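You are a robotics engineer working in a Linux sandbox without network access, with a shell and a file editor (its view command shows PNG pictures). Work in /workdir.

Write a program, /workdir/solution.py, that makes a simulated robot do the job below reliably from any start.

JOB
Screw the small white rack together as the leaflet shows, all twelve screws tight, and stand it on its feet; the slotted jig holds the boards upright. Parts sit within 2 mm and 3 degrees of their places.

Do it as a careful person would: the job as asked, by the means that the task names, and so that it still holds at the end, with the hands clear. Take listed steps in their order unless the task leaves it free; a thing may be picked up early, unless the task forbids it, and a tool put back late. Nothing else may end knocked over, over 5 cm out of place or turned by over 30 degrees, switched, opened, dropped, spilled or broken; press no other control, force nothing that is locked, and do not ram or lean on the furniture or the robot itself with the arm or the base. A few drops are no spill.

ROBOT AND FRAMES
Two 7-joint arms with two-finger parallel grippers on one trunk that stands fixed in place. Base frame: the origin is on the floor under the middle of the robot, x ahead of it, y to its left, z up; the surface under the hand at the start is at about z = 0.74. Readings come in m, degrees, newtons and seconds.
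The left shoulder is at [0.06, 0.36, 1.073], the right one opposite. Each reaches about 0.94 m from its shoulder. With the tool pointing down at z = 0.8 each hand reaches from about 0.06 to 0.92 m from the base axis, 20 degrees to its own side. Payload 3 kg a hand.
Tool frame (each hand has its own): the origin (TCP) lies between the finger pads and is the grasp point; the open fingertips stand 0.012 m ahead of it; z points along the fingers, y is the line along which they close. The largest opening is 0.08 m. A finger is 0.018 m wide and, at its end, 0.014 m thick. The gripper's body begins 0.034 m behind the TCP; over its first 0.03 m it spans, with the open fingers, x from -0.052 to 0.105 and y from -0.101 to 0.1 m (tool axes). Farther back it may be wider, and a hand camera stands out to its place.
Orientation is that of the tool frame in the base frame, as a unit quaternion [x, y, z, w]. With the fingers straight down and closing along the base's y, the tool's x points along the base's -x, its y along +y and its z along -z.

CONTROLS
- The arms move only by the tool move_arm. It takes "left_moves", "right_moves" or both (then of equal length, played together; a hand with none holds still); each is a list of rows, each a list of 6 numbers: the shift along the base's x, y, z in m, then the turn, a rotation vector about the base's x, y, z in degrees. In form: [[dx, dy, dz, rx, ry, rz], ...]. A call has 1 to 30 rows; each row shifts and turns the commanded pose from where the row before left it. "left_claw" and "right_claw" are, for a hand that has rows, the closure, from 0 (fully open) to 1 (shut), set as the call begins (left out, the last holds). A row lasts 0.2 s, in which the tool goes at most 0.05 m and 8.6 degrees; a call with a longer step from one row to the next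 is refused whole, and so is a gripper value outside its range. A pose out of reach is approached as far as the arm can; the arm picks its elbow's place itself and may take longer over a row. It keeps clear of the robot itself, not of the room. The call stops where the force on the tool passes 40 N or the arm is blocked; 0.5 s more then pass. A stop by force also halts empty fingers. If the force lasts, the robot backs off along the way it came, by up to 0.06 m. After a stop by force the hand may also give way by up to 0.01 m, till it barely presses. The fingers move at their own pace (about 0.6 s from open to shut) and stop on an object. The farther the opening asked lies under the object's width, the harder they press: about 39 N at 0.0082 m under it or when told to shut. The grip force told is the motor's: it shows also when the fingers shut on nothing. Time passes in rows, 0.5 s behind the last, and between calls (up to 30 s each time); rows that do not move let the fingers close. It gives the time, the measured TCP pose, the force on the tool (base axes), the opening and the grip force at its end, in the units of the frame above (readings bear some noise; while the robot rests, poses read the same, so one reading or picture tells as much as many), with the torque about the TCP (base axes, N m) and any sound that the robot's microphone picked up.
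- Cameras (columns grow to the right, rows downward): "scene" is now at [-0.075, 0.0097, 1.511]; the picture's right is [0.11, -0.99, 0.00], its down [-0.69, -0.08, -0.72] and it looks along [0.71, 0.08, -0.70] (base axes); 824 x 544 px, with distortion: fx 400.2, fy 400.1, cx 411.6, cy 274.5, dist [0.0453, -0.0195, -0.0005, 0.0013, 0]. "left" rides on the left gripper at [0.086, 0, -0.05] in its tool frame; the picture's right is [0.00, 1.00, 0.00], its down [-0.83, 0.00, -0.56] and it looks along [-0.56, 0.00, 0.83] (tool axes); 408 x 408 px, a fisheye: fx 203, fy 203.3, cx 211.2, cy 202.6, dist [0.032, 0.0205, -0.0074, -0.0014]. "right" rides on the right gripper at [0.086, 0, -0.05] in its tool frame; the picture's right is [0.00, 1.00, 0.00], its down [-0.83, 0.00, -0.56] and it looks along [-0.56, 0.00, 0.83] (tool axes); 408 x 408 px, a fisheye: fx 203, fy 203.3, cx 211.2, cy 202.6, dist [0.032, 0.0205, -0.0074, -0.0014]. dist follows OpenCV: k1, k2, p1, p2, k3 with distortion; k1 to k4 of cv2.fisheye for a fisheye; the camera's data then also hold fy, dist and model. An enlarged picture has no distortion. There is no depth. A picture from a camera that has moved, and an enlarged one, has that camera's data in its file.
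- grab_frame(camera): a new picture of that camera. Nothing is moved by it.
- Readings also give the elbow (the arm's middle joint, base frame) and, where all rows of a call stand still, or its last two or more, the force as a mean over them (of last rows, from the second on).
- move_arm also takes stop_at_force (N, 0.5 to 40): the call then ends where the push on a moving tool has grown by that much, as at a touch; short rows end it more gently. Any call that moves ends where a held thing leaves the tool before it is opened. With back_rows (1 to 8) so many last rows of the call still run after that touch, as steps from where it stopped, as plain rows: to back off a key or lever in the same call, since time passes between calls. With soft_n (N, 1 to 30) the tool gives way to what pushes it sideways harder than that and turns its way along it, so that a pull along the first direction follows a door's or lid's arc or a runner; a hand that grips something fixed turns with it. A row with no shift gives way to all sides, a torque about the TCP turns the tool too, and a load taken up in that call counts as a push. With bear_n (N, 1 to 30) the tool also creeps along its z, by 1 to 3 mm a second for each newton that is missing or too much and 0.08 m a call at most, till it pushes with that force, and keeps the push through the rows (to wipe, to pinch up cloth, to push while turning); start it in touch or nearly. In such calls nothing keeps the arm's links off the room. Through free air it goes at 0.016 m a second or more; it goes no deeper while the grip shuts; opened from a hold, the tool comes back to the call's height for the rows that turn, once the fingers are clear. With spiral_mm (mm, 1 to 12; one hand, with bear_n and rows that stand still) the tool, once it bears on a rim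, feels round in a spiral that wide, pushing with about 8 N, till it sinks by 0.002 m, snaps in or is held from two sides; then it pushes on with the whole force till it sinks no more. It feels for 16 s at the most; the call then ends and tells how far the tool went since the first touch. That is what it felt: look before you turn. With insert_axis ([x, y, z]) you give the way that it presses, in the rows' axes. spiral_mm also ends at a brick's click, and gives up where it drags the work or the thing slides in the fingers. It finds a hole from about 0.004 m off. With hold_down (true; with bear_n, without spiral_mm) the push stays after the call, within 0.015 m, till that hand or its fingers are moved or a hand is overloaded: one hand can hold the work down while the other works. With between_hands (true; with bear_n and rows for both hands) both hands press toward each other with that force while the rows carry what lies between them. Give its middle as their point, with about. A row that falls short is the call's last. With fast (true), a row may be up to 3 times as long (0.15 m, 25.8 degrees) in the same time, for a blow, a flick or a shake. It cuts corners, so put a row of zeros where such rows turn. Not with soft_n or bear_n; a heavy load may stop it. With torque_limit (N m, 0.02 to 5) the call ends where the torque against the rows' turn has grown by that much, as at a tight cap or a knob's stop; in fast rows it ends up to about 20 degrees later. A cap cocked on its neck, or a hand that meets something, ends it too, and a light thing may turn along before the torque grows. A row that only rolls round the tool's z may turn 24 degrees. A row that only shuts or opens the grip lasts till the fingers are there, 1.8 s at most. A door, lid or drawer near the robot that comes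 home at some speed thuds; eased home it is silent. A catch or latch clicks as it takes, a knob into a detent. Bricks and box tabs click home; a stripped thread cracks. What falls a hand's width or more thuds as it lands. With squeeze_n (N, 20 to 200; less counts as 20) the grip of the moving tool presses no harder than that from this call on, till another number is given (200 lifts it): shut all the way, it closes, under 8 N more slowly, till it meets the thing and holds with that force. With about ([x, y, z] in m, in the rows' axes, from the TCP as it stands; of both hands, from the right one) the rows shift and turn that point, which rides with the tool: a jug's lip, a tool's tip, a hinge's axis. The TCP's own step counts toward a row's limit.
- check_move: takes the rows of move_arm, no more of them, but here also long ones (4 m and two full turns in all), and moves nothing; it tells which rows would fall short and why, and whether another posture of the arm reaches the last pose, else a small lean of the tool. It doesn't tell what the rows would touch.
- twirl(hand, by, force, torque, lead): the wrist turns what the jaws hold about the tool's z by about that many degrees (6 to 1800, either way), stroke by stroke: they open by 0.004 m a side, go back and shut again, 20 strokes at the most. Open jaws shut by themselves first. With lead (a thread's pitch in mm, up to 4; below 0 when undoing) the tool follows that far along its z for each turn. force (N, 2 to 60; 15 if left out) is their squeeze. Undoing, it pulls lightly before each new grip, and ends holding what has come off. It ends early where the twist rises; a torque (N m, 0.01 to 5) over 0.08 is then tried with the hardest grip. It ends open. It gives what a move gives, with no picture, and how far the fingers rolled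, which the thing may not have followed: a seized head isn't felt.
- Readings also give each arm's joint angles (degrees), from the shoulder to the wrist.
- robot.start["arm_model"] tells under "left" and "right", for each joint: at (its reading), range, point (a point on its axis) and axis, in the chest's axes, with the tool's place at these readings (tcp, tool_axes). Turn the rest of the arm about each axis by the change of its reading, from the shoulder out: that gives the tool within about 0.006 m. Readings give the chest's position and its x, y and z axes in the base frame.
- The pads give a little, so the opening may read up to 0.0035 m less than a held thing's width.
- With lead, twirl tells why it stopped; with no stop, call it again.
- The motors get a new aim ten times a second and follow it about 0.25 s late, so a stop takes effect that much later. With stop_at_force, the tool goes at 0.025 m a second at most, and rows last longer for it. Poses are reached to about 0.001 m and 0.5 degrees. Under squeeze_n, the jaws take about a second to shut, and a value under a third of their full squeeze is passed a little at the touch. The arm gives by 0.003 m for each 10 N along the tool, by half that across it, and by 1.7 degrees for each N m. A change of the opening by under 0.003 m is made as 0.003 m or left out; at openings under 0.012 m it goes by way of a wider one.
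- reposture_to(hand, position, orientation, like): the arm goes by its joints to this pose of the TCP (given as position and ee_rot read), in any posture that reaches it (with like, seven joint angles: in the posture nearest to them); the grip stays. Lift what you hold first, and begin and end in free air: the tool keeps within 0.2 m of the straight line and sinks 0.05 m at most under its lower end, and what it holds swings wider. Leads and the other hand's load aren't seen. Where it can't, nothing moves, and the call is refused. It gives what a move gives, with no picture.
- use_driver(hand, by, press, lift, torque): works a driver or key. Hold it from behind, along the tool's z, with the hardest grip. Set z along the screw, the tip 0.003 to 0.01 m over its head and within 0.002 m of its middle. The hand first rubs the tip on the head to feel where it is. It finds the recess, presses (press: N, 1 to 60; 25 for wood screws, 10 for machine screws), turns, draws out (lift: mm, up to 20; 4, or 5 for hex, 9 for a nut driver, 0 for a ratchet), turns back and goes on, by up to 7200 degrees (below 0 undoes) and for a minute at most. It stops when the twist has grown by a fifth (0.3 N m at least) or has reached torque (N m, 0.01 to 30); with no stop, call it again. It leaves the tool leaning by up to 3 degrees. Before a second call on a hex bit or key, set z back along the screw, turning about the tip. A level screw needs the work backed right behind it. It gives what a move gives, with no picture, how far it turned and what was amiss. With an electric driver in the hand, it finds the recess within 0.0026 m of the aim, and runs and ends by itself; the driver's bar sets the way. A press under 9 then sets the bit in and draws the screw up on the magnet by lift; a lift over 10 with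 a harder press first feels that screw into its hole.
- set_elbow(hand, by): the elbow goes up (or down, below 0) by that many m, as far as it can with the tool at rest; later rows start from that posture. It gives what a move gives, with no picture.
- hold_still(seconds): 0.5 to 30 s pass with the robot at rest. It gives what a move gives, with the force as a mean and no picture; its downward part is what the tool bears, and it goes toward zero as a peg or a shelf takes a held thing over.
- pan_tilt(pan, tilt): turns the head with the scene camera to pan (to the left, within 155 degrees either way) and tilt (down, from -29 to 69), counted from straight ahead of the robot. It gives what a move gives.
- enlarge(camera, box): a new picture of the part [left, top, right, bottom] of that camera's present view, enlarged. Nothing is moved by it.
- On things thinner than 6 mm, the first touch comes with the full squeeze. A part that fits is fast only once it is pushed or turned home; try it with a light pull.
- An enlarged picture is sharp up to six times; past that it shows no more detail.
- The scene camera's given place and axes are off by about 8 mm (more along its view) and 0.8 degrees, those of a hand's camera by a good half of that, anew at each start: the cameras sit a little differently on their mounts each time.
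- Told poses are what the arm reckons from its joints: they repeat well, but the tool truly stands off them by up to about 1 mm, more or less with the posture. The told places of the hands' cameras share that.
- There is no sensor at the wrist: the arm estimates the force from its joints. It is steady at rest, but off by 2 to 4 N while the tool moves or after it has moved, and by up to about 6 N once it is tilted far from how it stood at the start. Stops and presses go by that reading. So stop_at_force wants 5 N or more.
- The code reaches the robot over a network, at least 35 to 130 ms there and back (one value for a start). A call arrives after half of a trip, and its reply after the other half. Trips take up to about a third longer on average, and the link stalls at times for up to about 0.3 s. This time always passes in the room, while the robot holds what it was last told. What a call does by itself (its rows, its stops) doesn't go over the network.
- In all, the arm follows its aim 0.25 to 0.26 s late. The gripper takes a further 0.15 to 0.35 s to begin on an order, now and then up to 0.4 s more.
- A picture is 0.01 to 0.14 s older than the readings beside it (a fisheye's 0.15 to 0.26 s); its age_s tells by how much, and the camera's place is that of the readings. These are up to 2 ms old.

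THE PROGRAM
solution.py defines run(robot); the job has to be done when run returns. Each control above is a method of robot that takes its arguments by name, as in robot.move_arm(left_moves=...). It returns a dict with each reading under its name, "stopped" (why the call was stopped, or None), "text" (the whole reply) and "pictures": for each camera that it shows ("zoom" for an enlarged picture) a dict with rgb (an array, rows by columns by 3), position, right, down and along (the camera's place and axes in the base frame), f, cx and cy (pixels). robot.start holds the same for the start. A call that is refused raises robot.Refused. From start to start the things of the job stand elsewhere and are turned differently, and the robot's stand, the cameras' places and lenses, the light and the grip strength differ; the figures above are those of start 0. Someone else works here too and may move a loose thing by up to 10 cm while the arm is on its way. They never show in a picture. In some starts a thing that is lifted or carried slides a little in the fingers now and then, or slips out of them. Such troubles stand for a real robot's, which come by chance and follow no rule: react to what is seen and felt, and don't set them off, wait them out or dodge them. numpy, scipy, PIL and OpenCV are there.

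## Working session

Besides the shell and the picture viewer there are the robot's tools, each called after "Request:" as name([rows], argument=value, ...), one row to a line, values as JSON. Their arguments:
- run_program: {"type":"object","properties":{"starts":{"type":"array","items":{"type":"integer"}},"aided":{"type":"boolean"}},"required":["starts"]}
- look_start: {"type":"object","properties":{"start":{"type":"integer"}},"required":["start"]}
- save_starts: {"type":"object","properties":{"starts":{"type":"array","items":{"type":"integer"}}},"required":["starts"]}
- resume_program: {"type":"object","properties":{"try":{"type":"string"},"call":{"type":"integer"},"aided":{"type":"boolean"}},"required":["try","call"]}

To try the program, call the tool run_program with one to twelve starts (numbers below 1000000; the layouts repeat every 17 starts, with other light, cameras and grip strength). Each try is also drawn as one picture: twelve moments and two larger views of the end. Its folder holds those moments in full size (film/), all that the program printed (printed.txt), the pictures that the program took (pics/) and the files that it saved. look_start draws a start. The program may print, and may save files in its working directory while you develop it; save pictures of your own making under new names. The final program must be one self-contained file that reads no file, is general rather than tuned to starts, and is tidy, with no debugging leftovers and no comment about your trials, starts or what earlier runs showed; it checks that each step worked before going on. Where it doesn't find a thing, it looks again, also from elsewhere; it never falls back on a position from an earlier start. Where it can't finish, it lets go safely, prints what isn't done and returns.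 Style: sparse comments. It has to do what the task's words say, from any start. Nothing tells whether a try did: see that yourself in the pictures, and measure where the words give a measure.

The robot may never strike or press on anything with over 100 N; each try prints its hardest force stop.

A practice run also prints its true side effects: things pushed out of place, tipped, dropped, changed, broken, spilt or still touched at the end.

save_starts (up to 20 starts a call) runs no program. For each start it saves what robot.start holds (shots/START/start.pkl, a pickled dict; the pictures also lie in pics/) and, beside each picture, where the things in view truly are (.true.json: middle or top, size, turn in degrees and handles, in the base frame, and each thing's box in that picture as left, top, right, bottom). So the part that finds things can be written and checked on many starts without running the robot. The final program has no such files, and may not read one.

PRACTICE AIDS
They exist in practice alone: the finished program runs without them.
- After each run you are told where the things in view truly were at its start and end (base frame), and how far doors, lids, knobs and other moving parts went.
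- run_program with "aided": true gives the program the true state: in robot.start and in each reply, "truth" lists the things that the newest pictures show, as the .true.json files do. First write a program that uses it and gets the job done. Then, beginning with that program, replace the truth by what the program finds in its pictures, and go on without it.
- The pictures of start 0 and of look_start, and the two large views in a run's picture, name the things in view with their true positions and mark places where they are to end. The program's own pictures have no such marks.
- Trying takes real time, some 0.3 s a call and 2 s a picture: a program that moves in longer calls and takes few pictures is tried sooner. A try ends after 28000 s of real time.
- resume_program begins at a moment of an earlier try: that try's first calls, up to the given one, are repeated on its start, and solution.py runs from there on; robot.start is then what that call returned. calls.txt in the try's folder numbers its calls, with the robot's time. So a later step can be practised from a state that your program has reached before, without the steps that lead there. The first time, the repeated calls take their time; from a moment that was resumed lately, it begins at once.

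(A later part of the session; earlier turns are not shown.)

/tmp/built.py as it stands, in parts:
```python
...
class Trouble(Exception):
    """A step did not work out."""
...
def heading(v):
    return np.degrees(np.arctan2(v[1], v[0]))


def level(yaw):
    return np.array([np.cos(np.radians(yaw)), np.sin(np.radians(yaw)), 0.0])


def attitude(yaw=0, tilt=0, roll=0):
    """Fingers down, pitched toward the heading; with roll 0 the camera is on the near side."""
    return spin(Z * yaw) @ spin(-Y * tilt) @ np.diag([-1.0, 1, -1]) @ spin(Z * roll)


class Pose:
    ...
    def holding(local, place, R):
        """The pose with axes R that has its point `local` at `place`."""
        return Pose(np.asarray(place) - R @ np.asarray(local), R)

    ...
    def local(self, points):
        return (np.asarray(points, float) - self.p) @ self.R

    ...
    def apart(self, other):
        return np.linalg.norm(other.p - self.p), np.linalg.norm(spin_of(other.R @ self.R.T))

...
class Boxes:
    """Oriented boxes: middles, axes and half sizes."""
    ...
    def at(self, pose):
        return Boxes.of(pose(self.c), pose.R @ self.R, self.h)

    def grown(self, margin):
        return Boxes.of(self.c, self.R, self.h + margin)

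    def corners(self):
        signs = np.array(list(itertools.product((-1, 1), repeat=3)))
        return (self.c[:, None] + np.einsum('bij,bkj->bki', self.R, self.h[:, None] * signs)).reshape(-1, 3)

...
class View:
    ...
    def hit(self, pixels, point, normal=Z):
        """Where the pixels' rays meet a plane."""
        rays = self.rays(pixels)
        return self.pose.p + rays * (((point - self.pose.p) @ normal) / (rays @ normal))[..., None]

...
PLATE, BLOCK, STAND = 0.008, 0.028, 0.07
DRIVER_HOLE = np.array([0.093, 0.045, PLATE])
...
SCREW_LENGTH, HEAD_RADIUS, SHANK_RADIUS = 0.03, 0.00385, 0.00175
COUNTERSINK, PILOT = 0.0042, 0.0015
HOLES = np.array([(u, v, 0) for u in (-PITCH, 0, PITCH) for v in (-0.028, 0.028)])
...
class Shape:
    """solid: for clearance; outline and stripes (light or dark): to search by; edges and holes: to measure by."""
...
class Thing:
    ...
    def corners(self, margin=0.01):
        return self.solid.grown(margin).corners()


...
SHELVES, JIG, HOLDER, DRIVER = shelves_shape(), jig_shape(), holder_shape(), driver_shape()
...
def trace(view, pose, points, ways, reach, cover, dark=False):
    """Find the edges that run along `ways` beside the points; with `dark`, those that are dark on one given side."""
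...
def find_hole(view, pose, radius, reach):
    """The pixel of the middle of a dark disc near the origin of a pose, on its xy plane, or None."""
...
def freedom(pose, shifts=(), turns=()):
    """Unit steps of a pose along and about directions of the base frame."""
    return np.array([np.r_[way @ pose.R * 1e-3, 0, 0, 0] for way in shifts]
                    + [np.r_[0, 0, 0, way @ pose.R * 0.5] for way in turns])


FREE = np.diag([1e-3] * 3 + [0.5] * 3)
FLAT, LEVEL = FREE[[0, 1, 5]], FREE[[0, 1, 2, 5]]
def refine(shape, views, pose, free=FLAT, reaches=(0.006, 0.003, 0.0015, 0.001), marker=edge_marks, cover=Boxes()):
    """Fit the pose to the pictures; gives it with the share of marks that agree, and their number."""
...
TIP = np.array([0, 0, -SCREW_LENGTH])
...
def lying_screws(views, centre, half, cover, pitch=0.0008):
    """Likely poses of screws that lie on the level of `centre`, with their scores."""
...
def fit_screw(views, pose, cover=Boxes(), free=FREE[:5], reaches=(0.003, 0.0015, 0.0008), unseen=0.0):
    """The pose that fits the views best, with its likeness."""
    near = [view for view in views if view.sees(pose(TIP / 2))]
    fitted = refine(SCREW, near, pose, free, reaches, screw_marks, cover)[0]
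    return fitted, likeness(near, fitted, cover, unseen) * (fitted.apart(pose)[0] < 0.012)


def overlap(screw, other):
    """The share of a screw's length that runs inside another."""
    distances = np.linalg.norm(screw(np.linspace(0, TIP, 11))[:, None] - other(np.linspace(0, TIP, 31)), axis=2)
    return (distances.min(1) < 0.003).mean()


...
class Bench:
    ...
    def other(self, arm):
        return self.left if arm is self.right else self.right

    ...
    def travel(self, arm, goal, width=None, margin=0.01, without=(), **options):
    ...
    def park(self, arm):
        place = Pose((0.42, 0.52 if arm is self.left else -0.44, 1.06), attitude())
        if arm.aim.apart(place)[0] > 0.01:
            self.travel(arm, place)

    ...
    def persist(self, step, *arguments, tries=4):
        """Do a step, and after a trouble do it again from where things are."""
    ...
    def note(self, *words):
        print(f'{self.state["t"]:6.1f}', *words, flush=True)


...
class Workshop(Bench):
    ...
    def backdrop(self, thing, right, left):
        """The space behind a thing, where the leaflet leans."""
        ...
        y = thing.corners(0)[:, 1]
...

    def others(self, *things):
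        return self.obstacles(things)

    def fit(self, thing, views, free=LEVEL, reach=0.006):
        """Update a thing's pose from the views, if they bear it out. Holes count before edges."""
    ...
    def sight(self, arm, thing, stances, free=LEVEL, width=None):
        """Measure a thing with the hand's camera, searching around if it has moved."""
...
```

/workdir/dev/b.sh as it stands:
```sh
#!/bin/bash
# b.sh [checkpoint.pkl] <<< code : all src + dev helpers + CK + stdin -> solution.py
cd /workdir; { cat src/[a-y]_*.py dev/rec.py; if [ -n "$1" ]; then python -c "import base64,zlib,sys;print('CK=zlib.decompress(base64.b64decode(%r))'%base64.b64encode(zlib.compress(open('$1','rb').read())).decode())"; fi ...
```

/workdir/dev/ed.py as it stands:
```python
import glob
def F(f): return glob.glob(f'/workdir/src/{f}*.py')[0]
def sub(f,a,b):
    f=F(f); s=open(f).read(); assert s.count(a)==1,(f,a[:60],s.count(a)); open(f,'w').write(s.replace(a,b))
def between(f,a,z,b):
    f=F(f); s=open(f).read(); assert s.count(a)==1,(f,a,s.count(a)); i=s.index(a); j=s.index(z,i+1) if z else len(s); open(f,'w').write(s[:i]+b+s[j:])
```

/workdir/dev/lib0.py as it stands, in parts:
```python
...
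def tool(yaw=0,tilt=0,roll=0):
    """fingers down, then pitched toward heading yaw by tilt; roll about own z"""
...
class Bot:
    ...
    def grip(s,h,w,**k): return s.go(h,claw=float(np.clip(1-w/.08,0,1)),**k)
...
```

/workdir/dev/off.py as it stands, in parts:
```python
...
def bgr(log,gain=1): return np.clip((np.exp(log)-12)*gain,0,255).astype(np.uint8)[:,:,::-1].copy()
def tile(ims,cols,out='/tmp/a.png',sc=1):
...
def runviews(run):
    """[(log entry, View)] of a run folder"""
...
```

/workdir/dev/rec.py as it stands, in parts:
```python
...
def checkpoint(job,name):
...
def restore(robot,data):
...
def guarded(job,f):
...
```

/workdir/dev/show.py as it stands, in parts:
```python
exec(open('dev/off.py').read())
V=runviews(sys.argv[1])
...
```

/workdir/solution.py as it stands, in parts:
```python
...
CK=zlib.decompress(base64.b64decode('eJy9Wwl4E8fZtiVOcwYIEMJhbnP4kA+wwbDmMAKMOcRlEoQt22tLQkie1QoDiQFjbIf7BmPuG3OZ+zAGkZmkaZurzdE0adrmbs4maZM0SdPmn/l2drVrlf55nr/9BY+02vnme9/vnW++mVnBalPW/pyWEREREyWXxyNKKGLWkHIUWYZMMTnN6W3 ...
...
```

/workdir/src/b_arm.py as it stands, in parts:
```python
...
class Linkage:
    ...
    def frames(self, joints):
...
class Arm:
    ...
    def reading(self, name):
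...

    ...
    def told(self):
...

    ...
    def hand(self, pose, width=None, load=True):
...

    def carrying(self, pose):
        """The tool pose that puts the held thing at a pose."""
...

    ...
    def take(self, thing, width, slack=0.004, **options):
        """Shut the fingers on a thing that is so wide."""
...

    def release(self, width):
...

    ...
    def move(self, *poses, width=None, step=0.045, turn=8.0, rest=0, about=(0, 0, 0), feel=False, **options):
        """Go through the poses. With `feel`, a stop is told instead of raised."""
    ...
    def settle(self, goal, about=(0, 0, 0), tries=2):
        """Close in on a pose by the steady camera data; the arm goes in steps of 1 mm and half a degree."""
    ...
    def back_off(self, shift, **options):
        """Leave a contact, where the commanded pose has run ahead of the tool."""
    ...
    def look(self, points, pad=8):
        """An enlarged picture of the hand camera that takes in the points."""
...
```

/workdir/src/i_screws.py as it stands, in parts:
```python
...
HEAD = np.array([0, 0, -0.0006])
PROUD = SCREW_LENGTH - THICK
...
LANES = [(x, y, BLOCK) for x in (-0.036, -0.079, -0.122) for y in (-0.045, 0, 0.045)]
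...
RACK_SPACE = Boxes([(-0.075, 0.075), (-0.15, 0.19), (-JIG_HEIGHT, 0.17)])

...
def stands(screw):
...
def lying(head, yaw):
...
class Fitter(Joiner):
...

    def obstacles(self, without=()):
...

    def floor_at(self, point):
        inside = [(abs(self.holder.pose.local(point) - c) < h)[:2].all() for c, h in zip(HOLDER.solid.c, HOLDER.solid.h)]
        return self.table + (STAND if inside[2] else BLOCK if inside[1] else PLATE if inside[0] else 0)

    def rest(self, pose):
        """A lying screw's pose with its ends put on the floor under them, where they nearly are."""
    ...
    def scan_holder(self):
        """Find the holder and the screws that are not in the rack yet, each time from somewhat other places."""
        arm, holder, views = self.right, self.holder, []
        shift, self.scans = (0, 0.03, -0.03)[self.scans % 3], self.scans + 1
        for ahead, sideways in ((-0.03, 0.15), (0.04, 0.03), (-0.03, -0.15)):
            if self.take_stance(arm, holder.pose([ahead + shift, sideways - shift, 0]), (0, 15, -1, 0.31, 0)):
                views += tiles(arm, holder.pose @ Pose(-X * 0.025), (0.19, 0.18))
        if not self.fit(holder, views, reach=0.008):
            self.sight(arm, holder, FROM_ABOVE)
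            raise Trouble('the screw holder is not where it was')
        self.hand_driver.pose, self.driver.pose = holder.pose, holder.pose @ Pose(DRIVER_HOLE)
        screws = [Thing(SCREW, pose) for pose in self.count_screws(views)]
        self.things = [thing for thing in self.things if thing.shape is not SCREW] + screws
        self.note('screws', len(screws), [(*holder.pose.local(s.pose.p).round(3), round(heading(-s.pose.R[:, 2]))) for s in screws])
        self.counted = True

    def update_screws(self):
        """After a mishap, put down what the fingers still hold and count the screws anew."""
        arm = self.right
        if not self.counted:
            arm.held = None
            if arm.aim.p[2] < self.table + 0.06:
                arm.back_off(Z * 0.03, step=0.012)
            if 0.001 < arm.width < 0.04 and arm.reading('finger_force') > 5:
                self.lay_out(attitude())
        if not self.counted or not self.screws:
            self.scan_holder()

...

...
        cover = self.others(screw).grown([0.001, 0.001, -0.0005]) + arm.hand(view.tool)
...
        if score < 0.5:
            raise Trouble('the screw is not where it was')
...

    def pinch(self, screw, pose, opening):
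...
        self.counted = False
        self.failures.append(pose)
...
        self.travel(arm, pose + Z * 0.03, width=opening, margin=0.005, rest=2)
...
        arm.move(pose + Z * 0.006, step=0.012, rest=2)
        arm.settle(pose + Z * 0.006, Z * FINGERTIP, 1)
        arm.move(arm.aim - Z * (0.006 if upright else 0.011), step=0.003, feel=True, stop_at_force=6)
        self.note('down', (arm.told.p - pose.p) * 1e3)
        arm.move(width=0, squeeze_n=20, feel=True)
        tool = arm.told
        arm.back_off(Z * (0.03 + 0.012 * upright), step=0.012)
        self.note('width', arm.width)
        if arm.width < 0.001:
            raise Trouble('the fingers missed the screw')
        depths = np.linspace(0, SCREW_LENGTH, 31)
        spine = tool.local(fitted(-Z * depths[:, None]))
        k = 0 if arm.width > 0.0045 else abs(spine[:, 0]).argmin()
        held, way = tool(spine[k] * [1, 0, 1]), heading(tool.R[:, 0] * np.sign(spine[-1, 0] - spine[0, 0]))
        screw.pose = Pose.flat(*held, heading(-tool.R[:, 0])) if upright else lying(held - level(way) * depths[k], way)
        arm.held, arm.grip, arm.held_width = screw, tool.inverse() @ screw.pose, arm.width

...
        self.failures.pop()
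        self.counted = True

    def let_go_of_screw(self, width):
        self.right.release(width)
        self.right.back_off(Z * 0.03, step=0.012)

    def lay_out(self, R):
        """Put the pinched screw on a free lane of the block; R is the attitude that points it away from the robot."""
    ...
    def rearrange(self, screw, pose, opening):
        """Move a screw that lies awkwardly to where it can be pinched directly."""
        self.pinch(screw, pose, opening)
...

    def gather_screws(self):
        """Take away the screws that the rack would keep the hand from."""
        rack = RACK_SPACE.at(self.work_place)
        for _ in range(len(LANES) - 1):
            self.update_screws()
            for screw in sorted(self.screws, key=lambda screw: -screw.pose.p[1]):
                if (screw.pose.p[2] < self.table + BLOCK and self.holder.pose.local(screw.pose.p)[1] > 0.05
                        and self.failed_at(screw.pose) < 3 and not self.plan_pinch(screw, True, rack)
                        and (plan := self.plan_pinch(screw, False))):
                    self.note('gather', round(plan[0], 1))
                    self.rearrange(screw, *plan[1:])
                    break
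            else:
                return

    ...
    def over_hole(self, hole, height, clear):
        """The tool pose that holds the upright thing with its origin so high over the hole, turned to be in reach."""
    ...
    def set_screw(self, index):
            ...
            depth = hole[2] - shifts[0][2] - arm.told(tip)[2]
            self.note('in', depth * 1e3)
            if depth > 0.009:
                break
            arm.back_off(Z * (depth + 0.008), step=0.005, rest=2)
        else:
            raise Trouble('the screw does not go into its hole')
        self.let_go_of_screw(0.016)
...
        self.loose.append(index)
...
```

```bash
cd /workdir && python - <<'EOF'
exec(open('/workdir/dev/ed.py').read())
between('i_','    def pinch(self','''        arm.move(pose + Z * 0.006, step=0.012, rest=2)''','''    def spot(self, screw, half):
        """Measure a screw from where the hand is, searching so far around."""
        arm, pose, upright = self.right, screw.pose, stands(screw.pose)
        view = arm.look(screw.corners(half * np.array([1, 1, 0.7])))
        cover = self.others(screw).grown([0.001, 0.001, -0.0005]) + arm.hand(view.tool)
        floor = np.r_[pose.p[:2], self.floor_at(pose(TIP / 3))]
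        guesses = [(pose, 0.7)] + [(self.rest(other), 0) for other, _ in lying_screws([view], floor, half, cover) if not upright]
        fits = [fit_screw([view], guess, cover, freedom(guess, (X, Y), [] if upright else [Z]), unseen=unseen)
                for guess, unseen in guesses]
        fits = [fit for fit in fits if all(overlap(fit[0], other.pose) < 0.5 for other in self.screws if other is not screw)]
        found, score = max(fits, key=lambda fit: fit[1] - 5 * fit[0].apart(pose)[0], default=(pose, 0))
        self.note('spot', round(score, 2), (found.p - pose.p) * 1e3, round(heading(-found.R[:, 2]) - heading(-pose.R[:, 2])))
        if score < 0.5:
            raise Trouble('the screw is not where it was')
        screw.pose = found

    def pinch(self, screw, pose, opening):
        """Take the screw and lift it."""
        arm, before, upright = self.right, screw.pose, stands(screw.pose)
        self.counted = False
        self.failures.append(pose)
        self.note('pinch', (pose.local(before([[0, 0, 0], TIP])) * 1e3).round().tolist(), round(heading(-pose.R[:, 0])))
        self.travel(arm, pose + Z * 0.03, width=opening, margin=0.005, rest=2)
        self.spot(screw, 0.012)
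        fitted = screw.pose
        if max(np.linalg.norm(fitted(end) - before(end)) for end in (HEAD, TIP / 2)) > 0.004:
            self.settled()
            raise Trouble('the screw has rolled')
        pose = pose + (fitted.p - before.p) * [1, 1, 0]
''')
between('i_','''        arm = self.right
        self.pinch(screw, pose, opening)''','    def gather_screws','''        self.pinch(screw, pose, opening)
        screw.pose = self.lay_out(lying(0 * X, 0).R @ self.right.grip.R.T)
        self.spot(screw, 0.03)
        self.settled()

''')
sub('i_','''    def let_go_of_screw(''','''    def settled(self):
        """The last pinch has done no harm, and all screws are accounted for."""
        self.failures.pop()
        self.counted = True

    def let_go_of_screw(''')
sub('i_','''        self.failures.pop()
        self.loose.append(index)
        self.used, self.counted = self.used + 1, True
''','''        self.loose.append(index)
        self.used += 1
        self.settled()
''')
sub('i_','''        self.things[self.things.index(screw)] = Thing(STUD, Pose(hole))
''','''        self.things.remove(screw)
''')
sub('i_','''STUD = Shape('loose screw', Boxes([(-0.005, 0.005), (-0.005, 0.005), (0, PROUD)]))
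''','''STUD = Boxes([(-0.005, 0.005), (-0.005, 0.005), (0, PROUD)])
''')
sub('i_','''    def floor_at(self''','''    def obstacles(self, without=()):
        return sum((STUD.at(self.frame.pose @ Pose(HOLES[k])) for k in self.loose), super().obstacles(without))

    def floor_at(self''')
sub('i_','''        self.hand_driver.pose, self.driver.pose = holder.pose, holder.pose @ Pose(DRIVER_HOLE)
''','''        self.hand_driver.pose, self.driver.pose = holder.pose, holder.pose @ Pose(DRIVER_HOLE)
''')
EOF
cat > src/j_driving.py <<'EOF'


# ---------------------------------------------------------------- driving screws

DRIVER_GRIP = Pose((0, 0, 0.198), attitude(0, 35))
RECESS = 0.0045
DOWN = dict(insert_axis=[0, 0, -1], feel=True)
AROUND = [(0, 0), (-1, 0), (1, 0), (0, 1), (0, -1), (-1.4, 1.2), (1.4, -1.2), (1.4, 1.2), (-1.4, -1.2)]


def find_stud(view, hole):
    """Where a hole and the head of a screw that stands in it are; None if they don't show as two dark discs."""
    for shift in itertools.product((0, -0.004, 0.004), (0, -0.004, 0.004), [0]):
        if (pixel := find_hole(view, Pose(hole + shift), COUNTERSINK, 0.003)) is not None:
            place = view.hit(pixel, hole)
            if (pixel := find_hole(view, Pose(place + Z * PROUD), HEAD_RADIUS, 0.003)) is not None:
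                return place, view.hit(pixel, place + Z * PROUD)
    return None


def rim_marks(view, radius, pose, reach, cover):
    """Marks on the flanks of a dark disc, where neither a screw's shank nor the bit is in the way."""
    near = heading(pose.local(view.pose.p))
    spokes = np.array([level(near + sign * angle) for angle in range(35, 120, 6) for sign in (-1, 1)])
    return trace(view, pose, spokes * radius, np.cross(Z, spokes), reach, cover, dark=True)


def find_rim(view, place, radius):
    pose, share, _ = refine(radius, [view], Pose(place), FREE[:2], (0.002, 0.001, 0.0005), rim_marks)
    return pose.p if share > 0.6 else None


class Driller(Fitter):
    """Works the electric driver."""

    def check_holder(self):
        self.sight(self.right, self.holder, [(0, 15, 15, 0.3, 0)], FLAT)
        self.hand_driver.pose = self.holder.pose

    def take_driver(self):
        arm, driver = self.right, self.driver
        self.check_holder()
        driver.pose = self.holder.pose @ Pose(DRIVER_HOLE)
        goal = driver.pose @ DRIVER_GRIP
        self.travel(arm, goal - goal.R[:, 2] * 0.06, width=0.066)
        arm.move(goal, step=0.01, stop_at_force=10)
        arm.settle(goal, tries=1)
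        arm.take(driver, 0.042, squeeze_n=200)
        arm.move(arm.aim + Z * 0.075, step=0.008, stop_at_force=20)

    def return_driver(self):
        arm = self.right
        self.check_holder()
        seat = arm.carrying(self.holder.pose @ Pose(DRIVER_HOLE))
        self.travel(arm, seat + Z * (STAND + 0.004), margin=0.005, rest=2)
        self.robot.tag = 'return'
        arm.look(self.driver.pose.p + Boxes([(-0.015, 0.015)] * 3).corners())
        arm.settle(seat + Z * (STAND - PLATE + 0.003), arm.grip.p)
        self.note('down', arm.move(seat - Z * 0.002, step=0.004, feel=True, stop_at_force=6), (arm.told.p - seat.p) * 1e3, arm.force)
        if arm.told.p[2] > seat.p[2] + 0.01:
            arm.move(rest=3, bear_n=7, spiral_mm=4, **DOWN)
            self.note('spiral', (arm.told.p - seat.p) * 1e3)
        if arm.told.p[2] > seat.p[2] + 0.01:
            arm.back_off(Z * (seat.p[2] + STAND + 0.01 - arm.told.p[2]), step=0.008)
            raise Trouble('the driver does not go into its stand')
        arm.release(0.066)
        arm.back_off(-seat.R[:, 2] * 0.06, step=0.015)

    def bit(self):
        return self.right.told(self.right.grip.p)

    def aim_bit(self, place):
        arm = self.right
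        arm.settle(Pose.holding(arm.grip.p, place, arm.aim.R), arm.grip.p)

    def seat_bit(self, hole):
        """Put the bit into the recess of the screw that stands in the hole; gives the hole's place, or None."""
        arm = self.right
        for along, across in AROUND[:7]:
            arm.move(arm.aim + (hole + Z * (PROUD + 0.014) - self.bit()) * Z, step=0.005, rest=2)
            found = find_stud(arm.look(hole + STUD.grown(0.01).corners()), hole)
            if found is None:
                return None
            self.note('stud', (found[0] - hole) * 1e3, (found[1] - found[0]) * 1e3)
            hole, head = found
            yaw = self.driver.pose.yaw
            place = head + (level(yaw) * along + level(yaw + 90) * across) * 0.0015 + Z * 0.002
            arm.move(arm.aim + (place - self.bit()) * Z, step=0.005, rest=2)
            self.aim_bit(place)
            arm.move(arm.aim - Z * 0.005, step=0.002, rest=3, bear_n=5, **DOWN)
            self.note('seat', (self.bit() - hole) * 1e3, arm.force)
            if self.bit()[2] < head[2] - RECESS / 2:
                return hole
            arm.back_off(Z * 0.005, step=0.002)
        raise Trouble('the bit does not find the recess')

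    def start_screw(self, hole, pilot):
        """Hang the screw over its pilot hole by the bit's magnet and press till the thread bites."""
        arm, start, yaw = self.right, self.bit()[2], self.driver.pose.yaw
        for along, across in AROUND:
            arm.back_off(Z * 0.004, step=0.002, rest=2)
            view = arm.look(hole + STUD.grown(0.01).corners())
            tip = view.tool(arm.grip.p)
            head = find_rim(view, np.r_[tip[:2], hole[2] + PROUD + max(tip[2] - start, 0)], HEAD_RADIUS)
            self.note('hung', (tip - hole) * 1e3, head is not None and (head - tip) * 1e3, (r := find_rim(view, hole, COUNTERSINK)) is not None and (r - hole) * 1e3)
            if head is not None:
                arm.grip = Pose(view.tool.local(np.r_[head[:2], tip[2]]), arm.grip.R)
            self.aim_bit(np.r_[pilot[:2], start + 0.001] + (level(yaw) * along + level(yaw + 90) * across) * 0.0013)
            arm.move(arm.aim - Z * 0.002, arm.aim - Z * 0.004 - level(yaw) * 0.001, step=0.001)
            arm.move(rest=10, bear_n=12, **DOWN)
            self.note('pressed', (self.bit() - hole) * 1e3, arm.force)
            if self.bit()[2] < start - 0.002:
                return
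        arm.back_off(Z * 0.004, step=0.002)
        raise Trouble('the screw does not bite')

    def drive(self, index):
        """Drive a standing screw till its head is flush and the driver stalls."""
        arm, hole = self.right, self.frame.pose(HOLES[index])
        self.travel(arm, self.over_hole(hole, PROUD + 0.014, 0.035), margin=0.005)
        hole = self.seat_bit(hole)
        if hole is None:
            raise Trouble('no screw stands in the hole')
        start = self.bit()[2]
        self.start_screw(hole, hole + self.misses[index] * (not self.tight))
        arm.move(arm.aim - Z * (self.bit()[2] - start + PROUD), step=0.0006, bear_n=22, **DOWN)
        for _ in range(8):
            last = self.bit()[2]
            arm.move(rest=8, bear_n=25, **DOWN)
            self.note('run', (self.bit() - hole) * 1e3, arm.force, arm.reading('wrist_torque'), self.state['text'].split('head pan')[1][22:200])
            if self.bit()[2] > last - 0.0003:
                break
        sunk = start - self.bit()[2]
        arm.back_off(Z * 0.012, step=0.004)
        arm.move(arm.aim + Z * 0.03)
        if sunk < PROUD - 0.0012:
            raise Trouble('the screw does not go home')
        self.loose.remove(index)
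        self.tight.append(index)

    def screw_frame(self):
        """Fix the frame that lies on the boards, from the bottom board to the top one."""
        order = sorted(range(len(HOLES)), key=lambda k: self.frame.pose(HOLES[k]) @ [0.3, 1, 0])
        for index in order:
            self.persist(self.set_screw, index, tries=8)
        self.park(self.left)
        self.persist(self.take_driver)
        for index in range(len(HOLES)):
            self.persist(self.drive, index)
        self.persist(self.return_driver)
EOF
dev/b.sh runs/033_start18/ck_boards.pkl <<'EOF'
def run(robot):
    j=restore(robot,CK); L,R=j.left,j.right
    j.used, j.scans, j.counted, j.failures = 0, 0, False, []
    j.things=[t for t in j.things if t.shape.name!='leaflet']+[j.backdrop(Thing(JIG,j.jig_home),0.5,0)]
    def go():
        j.persist(j.lay_frame,j.frames[0]); checkpoint(j,'frame')
        j.robot.tag='set'
        for index in range(6): j.persist(j.set_screw,index,tries=8)
        j.park(L); j.persist(j.take_driver); checkpoint(j,'set')
    guarded(j,go)
EOF
```

```text
(no output)
```

Request:
resume_program(try="033_start18", call=156)

```text
start 18: the program ran to its end; ended at 797 s after 380 calls; force stops 0; side effects: dr power is still touched; picture: runs/037_start18/film.png
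truly, at the start (base frame, m): small ladder frame middle [0.645, 0.0, 0.747], turned -90.0 degrees; small shelf board middle [0.75, 0.464, 0.795], turned -4.0 degrees; small shelf board middle [0.746, 0.415, 0.795], turned -4.0 degrees; small shelf board middle [0.743, 0.365, 0.795], turned -4.0 degrees; small ladder frame middle [0.735, 0.258, 0.765], turned -4.0 degrees; black screw middle [0.646, -0.18, 0.743], turned 124.0 degrees; slotted jig middle [0.787, 0.015, 0.76], turned -91.0 degrees; shelf board insert middle [0.741, 0.34, 0.755], turned -94.0 degrees; screw holder middle [0.73, -0.3, 0.775], turned -90.0 degrees; cross screwdriver middle [0.824, -0.345, 0.843], turned -90.0 degrees; electric cross screwdriver middle [0.822, -0.256, 0.901], turned -90.0 degrees; way bar (green end pushed in: it drives in; red: o middle [0.817, -0.256, 0.85], slid to 0.005 (shut -0.005, open 0.005); electric cross screwdriver shaft middle [0.823, -0.255, 0.797], turned to -0.1 degrees (shut 0.0, open 360.0)
truly, at the end (base frame, m): small ladder frame middle [0.621, 0.021, 0.925], turned 92.0 degrees; small shelf board middle [0.618, 0.1, 0.833], turned -91.0 degrees; small shelf board middle [0.622, 0.0, 0.833], turned -89.0 degrees; small shelf board middle [0.625, -0.099, 0.833], turned 93.0 degrees; small ladder frame middle [0.735, 0.258, 0.765], turned -4.0 degrees; black screw middle [0.646, -0.18, 0.743], turned 124.0 degrees; black screw middle [0.757, -0.199, 0.743], turned 30.0 degrees; black screw middle [0.786, -0.195, 0.743], turned -68.0 degrees; electric cross screwdriver middle [0.82, -0.256, 0.976], turned -91.0 degrees; way bar (green end pushed in: it drives in; red: o middle [0.814, -0.256, 0.926], slid to 0.005 (shut -0.005, open 0.005);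 electric cross screwdriver shaft middle [0.818, -0.256, 0.872], turned to -0.1 degrees (shut 0.0, open 360.0); cross screwdriver middle [0.817, -0.347, 0.843], turned -91.0 degrees; screw holder middle [0.725, -0.3, 0.775], turned -91.0 degrees; slotted jig middle [0.622, 0.0, 0.76], turned -88.0 degrees; rack leaflet middle [1.038, 0.077, 0.873], turned -89.0 degrees
truly, parts that move: way bar (green end pushed in: it drives in; red: o slides from -5 (shut) to 5 (open) mm: 5 at the start, 4.8 to 5 on the way, 5 at the end; electric cross screwdriver shaft turns from 0 (shut) to 360 (open) degrees: -0.1 at the start, -0.1 to -0.1 on the way, -0.1 at the end
CK frame call 195 t 239.1
CK set call 536 t 796.5
```

```bash
cd /workdir; cat $(ls -d runs/*/ | tail -1)notes.txt | sed 's/np.float64//g' | grep -v "edges\|holes " | cut -c1-160
```

```text
 201.6 #167 aim ((0.9), 9) [-0.7835 -1.4918  0.    ] 0.2446970631386307
 239.1 #195 misses [-0.3381  0.6624 -0.0835  0.0975  0.3135 -0.0328  0.6446 -0.5318  0.0526 -0.3202  0.3386 -0.724 ]
 251.2 #212 screws 12 [((0.044), (-0.129), (0.004), 119), ((-0.005), (-0.128), (0.004), 74), ((-0.105), (-0.126), (0.004), 59), ((-0.09), (0.106), (0.004), 64),
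 251.2 #212 pinch [[1.0, 0.0, 8.0], [-29.0, -0.0, 10.0]] 75
 265.7 #214 spot 1.0 [0.9619 0.2951 0.    ] 0
 270.3 #218 down [-0.32    0.3704  0.6814]
 272.7 #220 width 0.0068
 286.1 #228 shifts [-0.0499 -0.0091 -0.0939  0.5446  0.0931  0.1485]
 286.1 #228 in hand 0.71 [-0.0448 -0.1933 -0.8391] [-1.0012 -5.1718  0.0274]
 290.6 #233 in 13.884940103477517
 292.9 #235 pinch [[1.0, 0.0, 8.0], [-29.0, -1.0, 10.0]] 60
 296.4 #237 spot 1.0 [ 0.9268 -0.0937  0.    ] 0
 300.8 #241 down [ 0.1638 -0.268   0.6991]
 303.4 #243 width 0.0068
 316.6 #251 shifts [-0.0331  0.0285 -0.0548  0.4888  0.0993 -0.1466]
 316.6 #251 in hand 0.71 [-0.48    0.1496 -0.5779] [-0.0781 -3.2633 -0.0507]
 319.9 #255 in 13.346524623516931
 323.6 #258 pinch [[1.0, -1.0, 8.0], [-28.0, 7.0, 10.0]] 105
 328.8 #260 spot 1.0 [0.6684 1.0667 0.    ] 0
 333.4 #264 down [ 0.436  -0.1423  0.5553]
 335.9 #266 width 0.0065
 353.0 #274 shifts [ 0.1651 -0.0568  0.272   0.763   0.085   0.3253]
 353.0 #274 in hand 0.73 [-0.1184  0.3524 -0.5297] [19.3615  4.5078 -0.3454]
 353.0 #274 the screw does not hang upright; trying again
 367.8 #294 screws 10 [((-0.087), (0.104), (0.004), 63), ((0.068), (0.115), (0.004), -129), ((-0.041), (0.117), (0.004), -45), ((0.037), (-0.054), (0.012), -69)
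 367.8 #294 pinch [[1.0, 2.0, 8.0], [-27.0, -10.0, 10.0]] 120
 384.7 #296 spot 1.0 [ 0.4985 -0.7132  0.    ] 0
 389.4 #300 down [ 0.9159  0.4465 -0.3028]
 392.1 #302 width 0.0065
 409.7 #310 shifts [ 0.1525 -0.0553  0.2559  0.8368  0.1151  0.2987]
 409.7 #310 in hand 0.86 [ 2.8244  0.2305 -0.116 ] [-21.6715  -4.2342   1.2128]
 409.7 #310 the screw does not hang upright; trying again
 415.5 #312 stopped in row 2 (right hand): the held thing left the tool; the commanded pose is now the measured one; trying again
 423.5 #328 screws 10 [((-0.082), (0.106), (0.005), 64), ((-0.036), (0.12), (0.005), -43), ((0.025), (-0.028), (0.013), -54), ((0.022), (0.11), (0.005), -31), (
 423.5 #328 pinch [[1.0, -1.0, 10.0], [-28.0, 8.0, 7.0]] -112
 441.2 #331 spot 1.0 [ 1.0685 -0.1687  0.    ] -2
 444.7 #334 down [ 0.2134  0.3154 -0.7451]
 447.3 #336 width 0.0065
 456.3 #339 the screw slipped from the right hand; trying again
 464.6 #355 screws 10 [((-0.087), (0.106), (0.004), 64), ((-0.041), (0.12), (0.004), -43), ((0.035), (-0.055), (0.012), -67), ((0.025), (-0.028), (0.012), -54),
 464.6 #355 pinch [[17.0, -10.0, 7.0], [-8.0, 6.0, 12.0]] 7
 496.3 #357 spot 0.83 [ 1.7136 -0.11    0.    ] 0
 500.8 #361 down [ 0.6889 -0.1416  0.1707]
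 504.1 #363 width 0.0029
 511.6 #369 spot 0.99 [0.548  0.7937 0.    ] 0
 511.6 #369 pinch [[1.0, 0.0, 8.0], [-29.0, -0.0, 10.0]] 0
 513.8 #371 spot 1.0 [0.3479 0.2078 0.    ] 0
 518.4 #375 down [-0.7596  0.7443 -0.9323]
 520.7 #377 width 0.0065
 534.5 #386 shifts [ 0.0726 -0.0991  0.0914  0.7476  0.0787  0.3287]
 534.5 #386 in hand 0.81 [ 3.1077  0.3307 -0.2495] [-18.101   -0.6514   0.6029]
 539.4 #391 in 12.03987122743544
 541.8 #393 pinch [[17.0, 11.0, 7.0], [-7.0, -7.0, 12.0]] -15
 561.9 #395 spot 0.74 [ 1.5051 -0.352   0.    ] -1
 566.4 #399 down [-0.0267 -0.0835  0.2908]
 569.1 #401 width 0.0029
 575.0 #407 spot 0.98 [ 1.558  -0.8471  0.    ] 1
 575.0 #407 pinch [[1.0, 0.0, 8.0], [-29.0, -0.0, 10.0]] 0
 577.1 #409 spot 1.0 [ 0.5922 -0.0651  0.    ] 0
 580.5 #412 down [-0.6637  0.0296 -0.6669]
 583.0 #414 width 0.0065
 597.8 #422 shifts [0.0719 0.1717 0.23   0.7292 0.0338 0.0815]
 597.8 #422 in hand 0.79 [ 2.3653  0.6281 -0.8806] [-1.0157  2.417  -0.0013]
 602.3 #427 in 12.940943030753882
 606.1 #430 pinch [[-3.0, 4.0, 10.0], [-23.0, -18.0, 14.0]] -8
 624.4 #432 spot 1.0 [ 1.1358 -0.2303  0.    ] -2
 627.8 #435 down [ 0.2952 -0.2254  0.144 ]
 630.6 #437 width 0.0061
 636.2 #443 spot 1.0 [0.048  0.1934 0.    ] -13
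 636.2 #443 pinch [[1.0, -0.0, 8.0], [-29.0, 1.0, 10.0]] -15
 638.5 #445 spot 1.0 [ 0.4207 -0.3363  0.    ] 0
 643.1 #449 down [-0.7315  0.0095 -0.6042]
 645.6 #451 width 0.0068
 659.5 #459 shifts [ 0.1147 -0.2059  0.0634  0.7191 -0.0083  0.5392]
 659.5 #459 in hand 0.77 [ 1.7887  0.4676 -0.4515] [-1.2864  4.647   0.0193]
 664.0 #464 in 13.61129194504418
 666.1 #466 pinch [[0.0, 10.0, 11.0], [-14.0, -16.0, 17.0]] -8
 684.5 #468 spot 1.0 [ 1.1635 -0.3721  0.    ] -3
 688.9 #472 down [0.5752 0.9113 0.2271]
 692.1 #474 width 0.0
 692.1 #474 the fingers missed the screw; trying again
 700.4 #490 screws 6 [((0.004), (0.086), (0.012), 101), ((0.069), (0.119), (0.004), -128), ((-0.04), (0.12), (0.004), -44), ((0.017), (0.11), (0.004), -31), ((-
 700.4 #490 pinch [[-0.0, 13.0, 11.0], [11.0, -15.0, 10.0]] 30
 725.4 #492 spot 0.86 [2.0619 0.8637 0.    ] 0
 730.1 #496 down [ 0.9657 -0.377  -0.102 ]
 733.9 #498 width 0.0061
 745.1 #504 spot 0.93 [5.6837 1.6773 0.    ] 15
 745.1 #504 pinch [[1.0, 0.0, 8.0], [-29.0, -0.0, 10.0]] 15
 751.2 #506 spot 1.0 [-2.3583  0.0236  0.    ] 0
 755.7 #510 down [ 0.2273  0.4979 -0.6222]
 758.1 #512 width 0.0068
 772.2 #520 shifts [ 0.2258 -0.4025  0.0936  0.6193 -0.0433  0.26  ]
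 772.2 #520 in hand 0.71 [ 2.9604  0.8636 -0.4553] [ 0.974   3.6689 -0.0023]
 776.7 #525 in 13.796483515879366
```

```bash
cd /workdir && grep "holes holder" runs/037_start18/notes.txt | cut -c1-120; grep -n "stop" runs/037_start18/calls.txt | head; sed -n 1,3p runs/037_start18/calls.txt; cat > /tmp/v.py <<'EOF'
exec(open('dev/off.py').read())
V=runviews('runs/037_start18')
ims=[]
for l,v in V:
    if l['n'] in (273,274,309,310,385,386,421,422):
        im=bgr(v.log,1.3); cv2.putText(im,str(l['n']),(5,20),0,0.7,(0,255,255),2); ims.append(im)
tile(ims,4,sc=0.9)
EOF
python /tmp/v.py
```

```text
 251.2 #212 holes holder 140 1.0 [ 0.7289 -0.2989  0.7394] [0.   0.   0.03]
 367.8 #294 holes holder 138 1.0 [ 0.7246 -0.2968  0.7394] [ 0.    0.   -0.54]
 423.5 #328 holes holder 160 1.0 [ 0.7185 -0.2998  0.7391] [ 0.    0.   -0.74]
 464.6 #355 holes holder 140 1.0 [ 0.7237 -0.2999  0.7397] [ 0.    0.   -0.77]
 700.4 #490 holes holder 148 1.0 [ 0.7235 -0.3001  0.7396] [ 0.   0.  -0.7]
 785.1 #530 holes holder 24 1.0 [ 0.7232 -0.2989  0.7396] [ 0.    0.   -0.75]
1 1.1 s pan_tilt
2 1.2 s grab_frame
3 4.0 s move_arm
```

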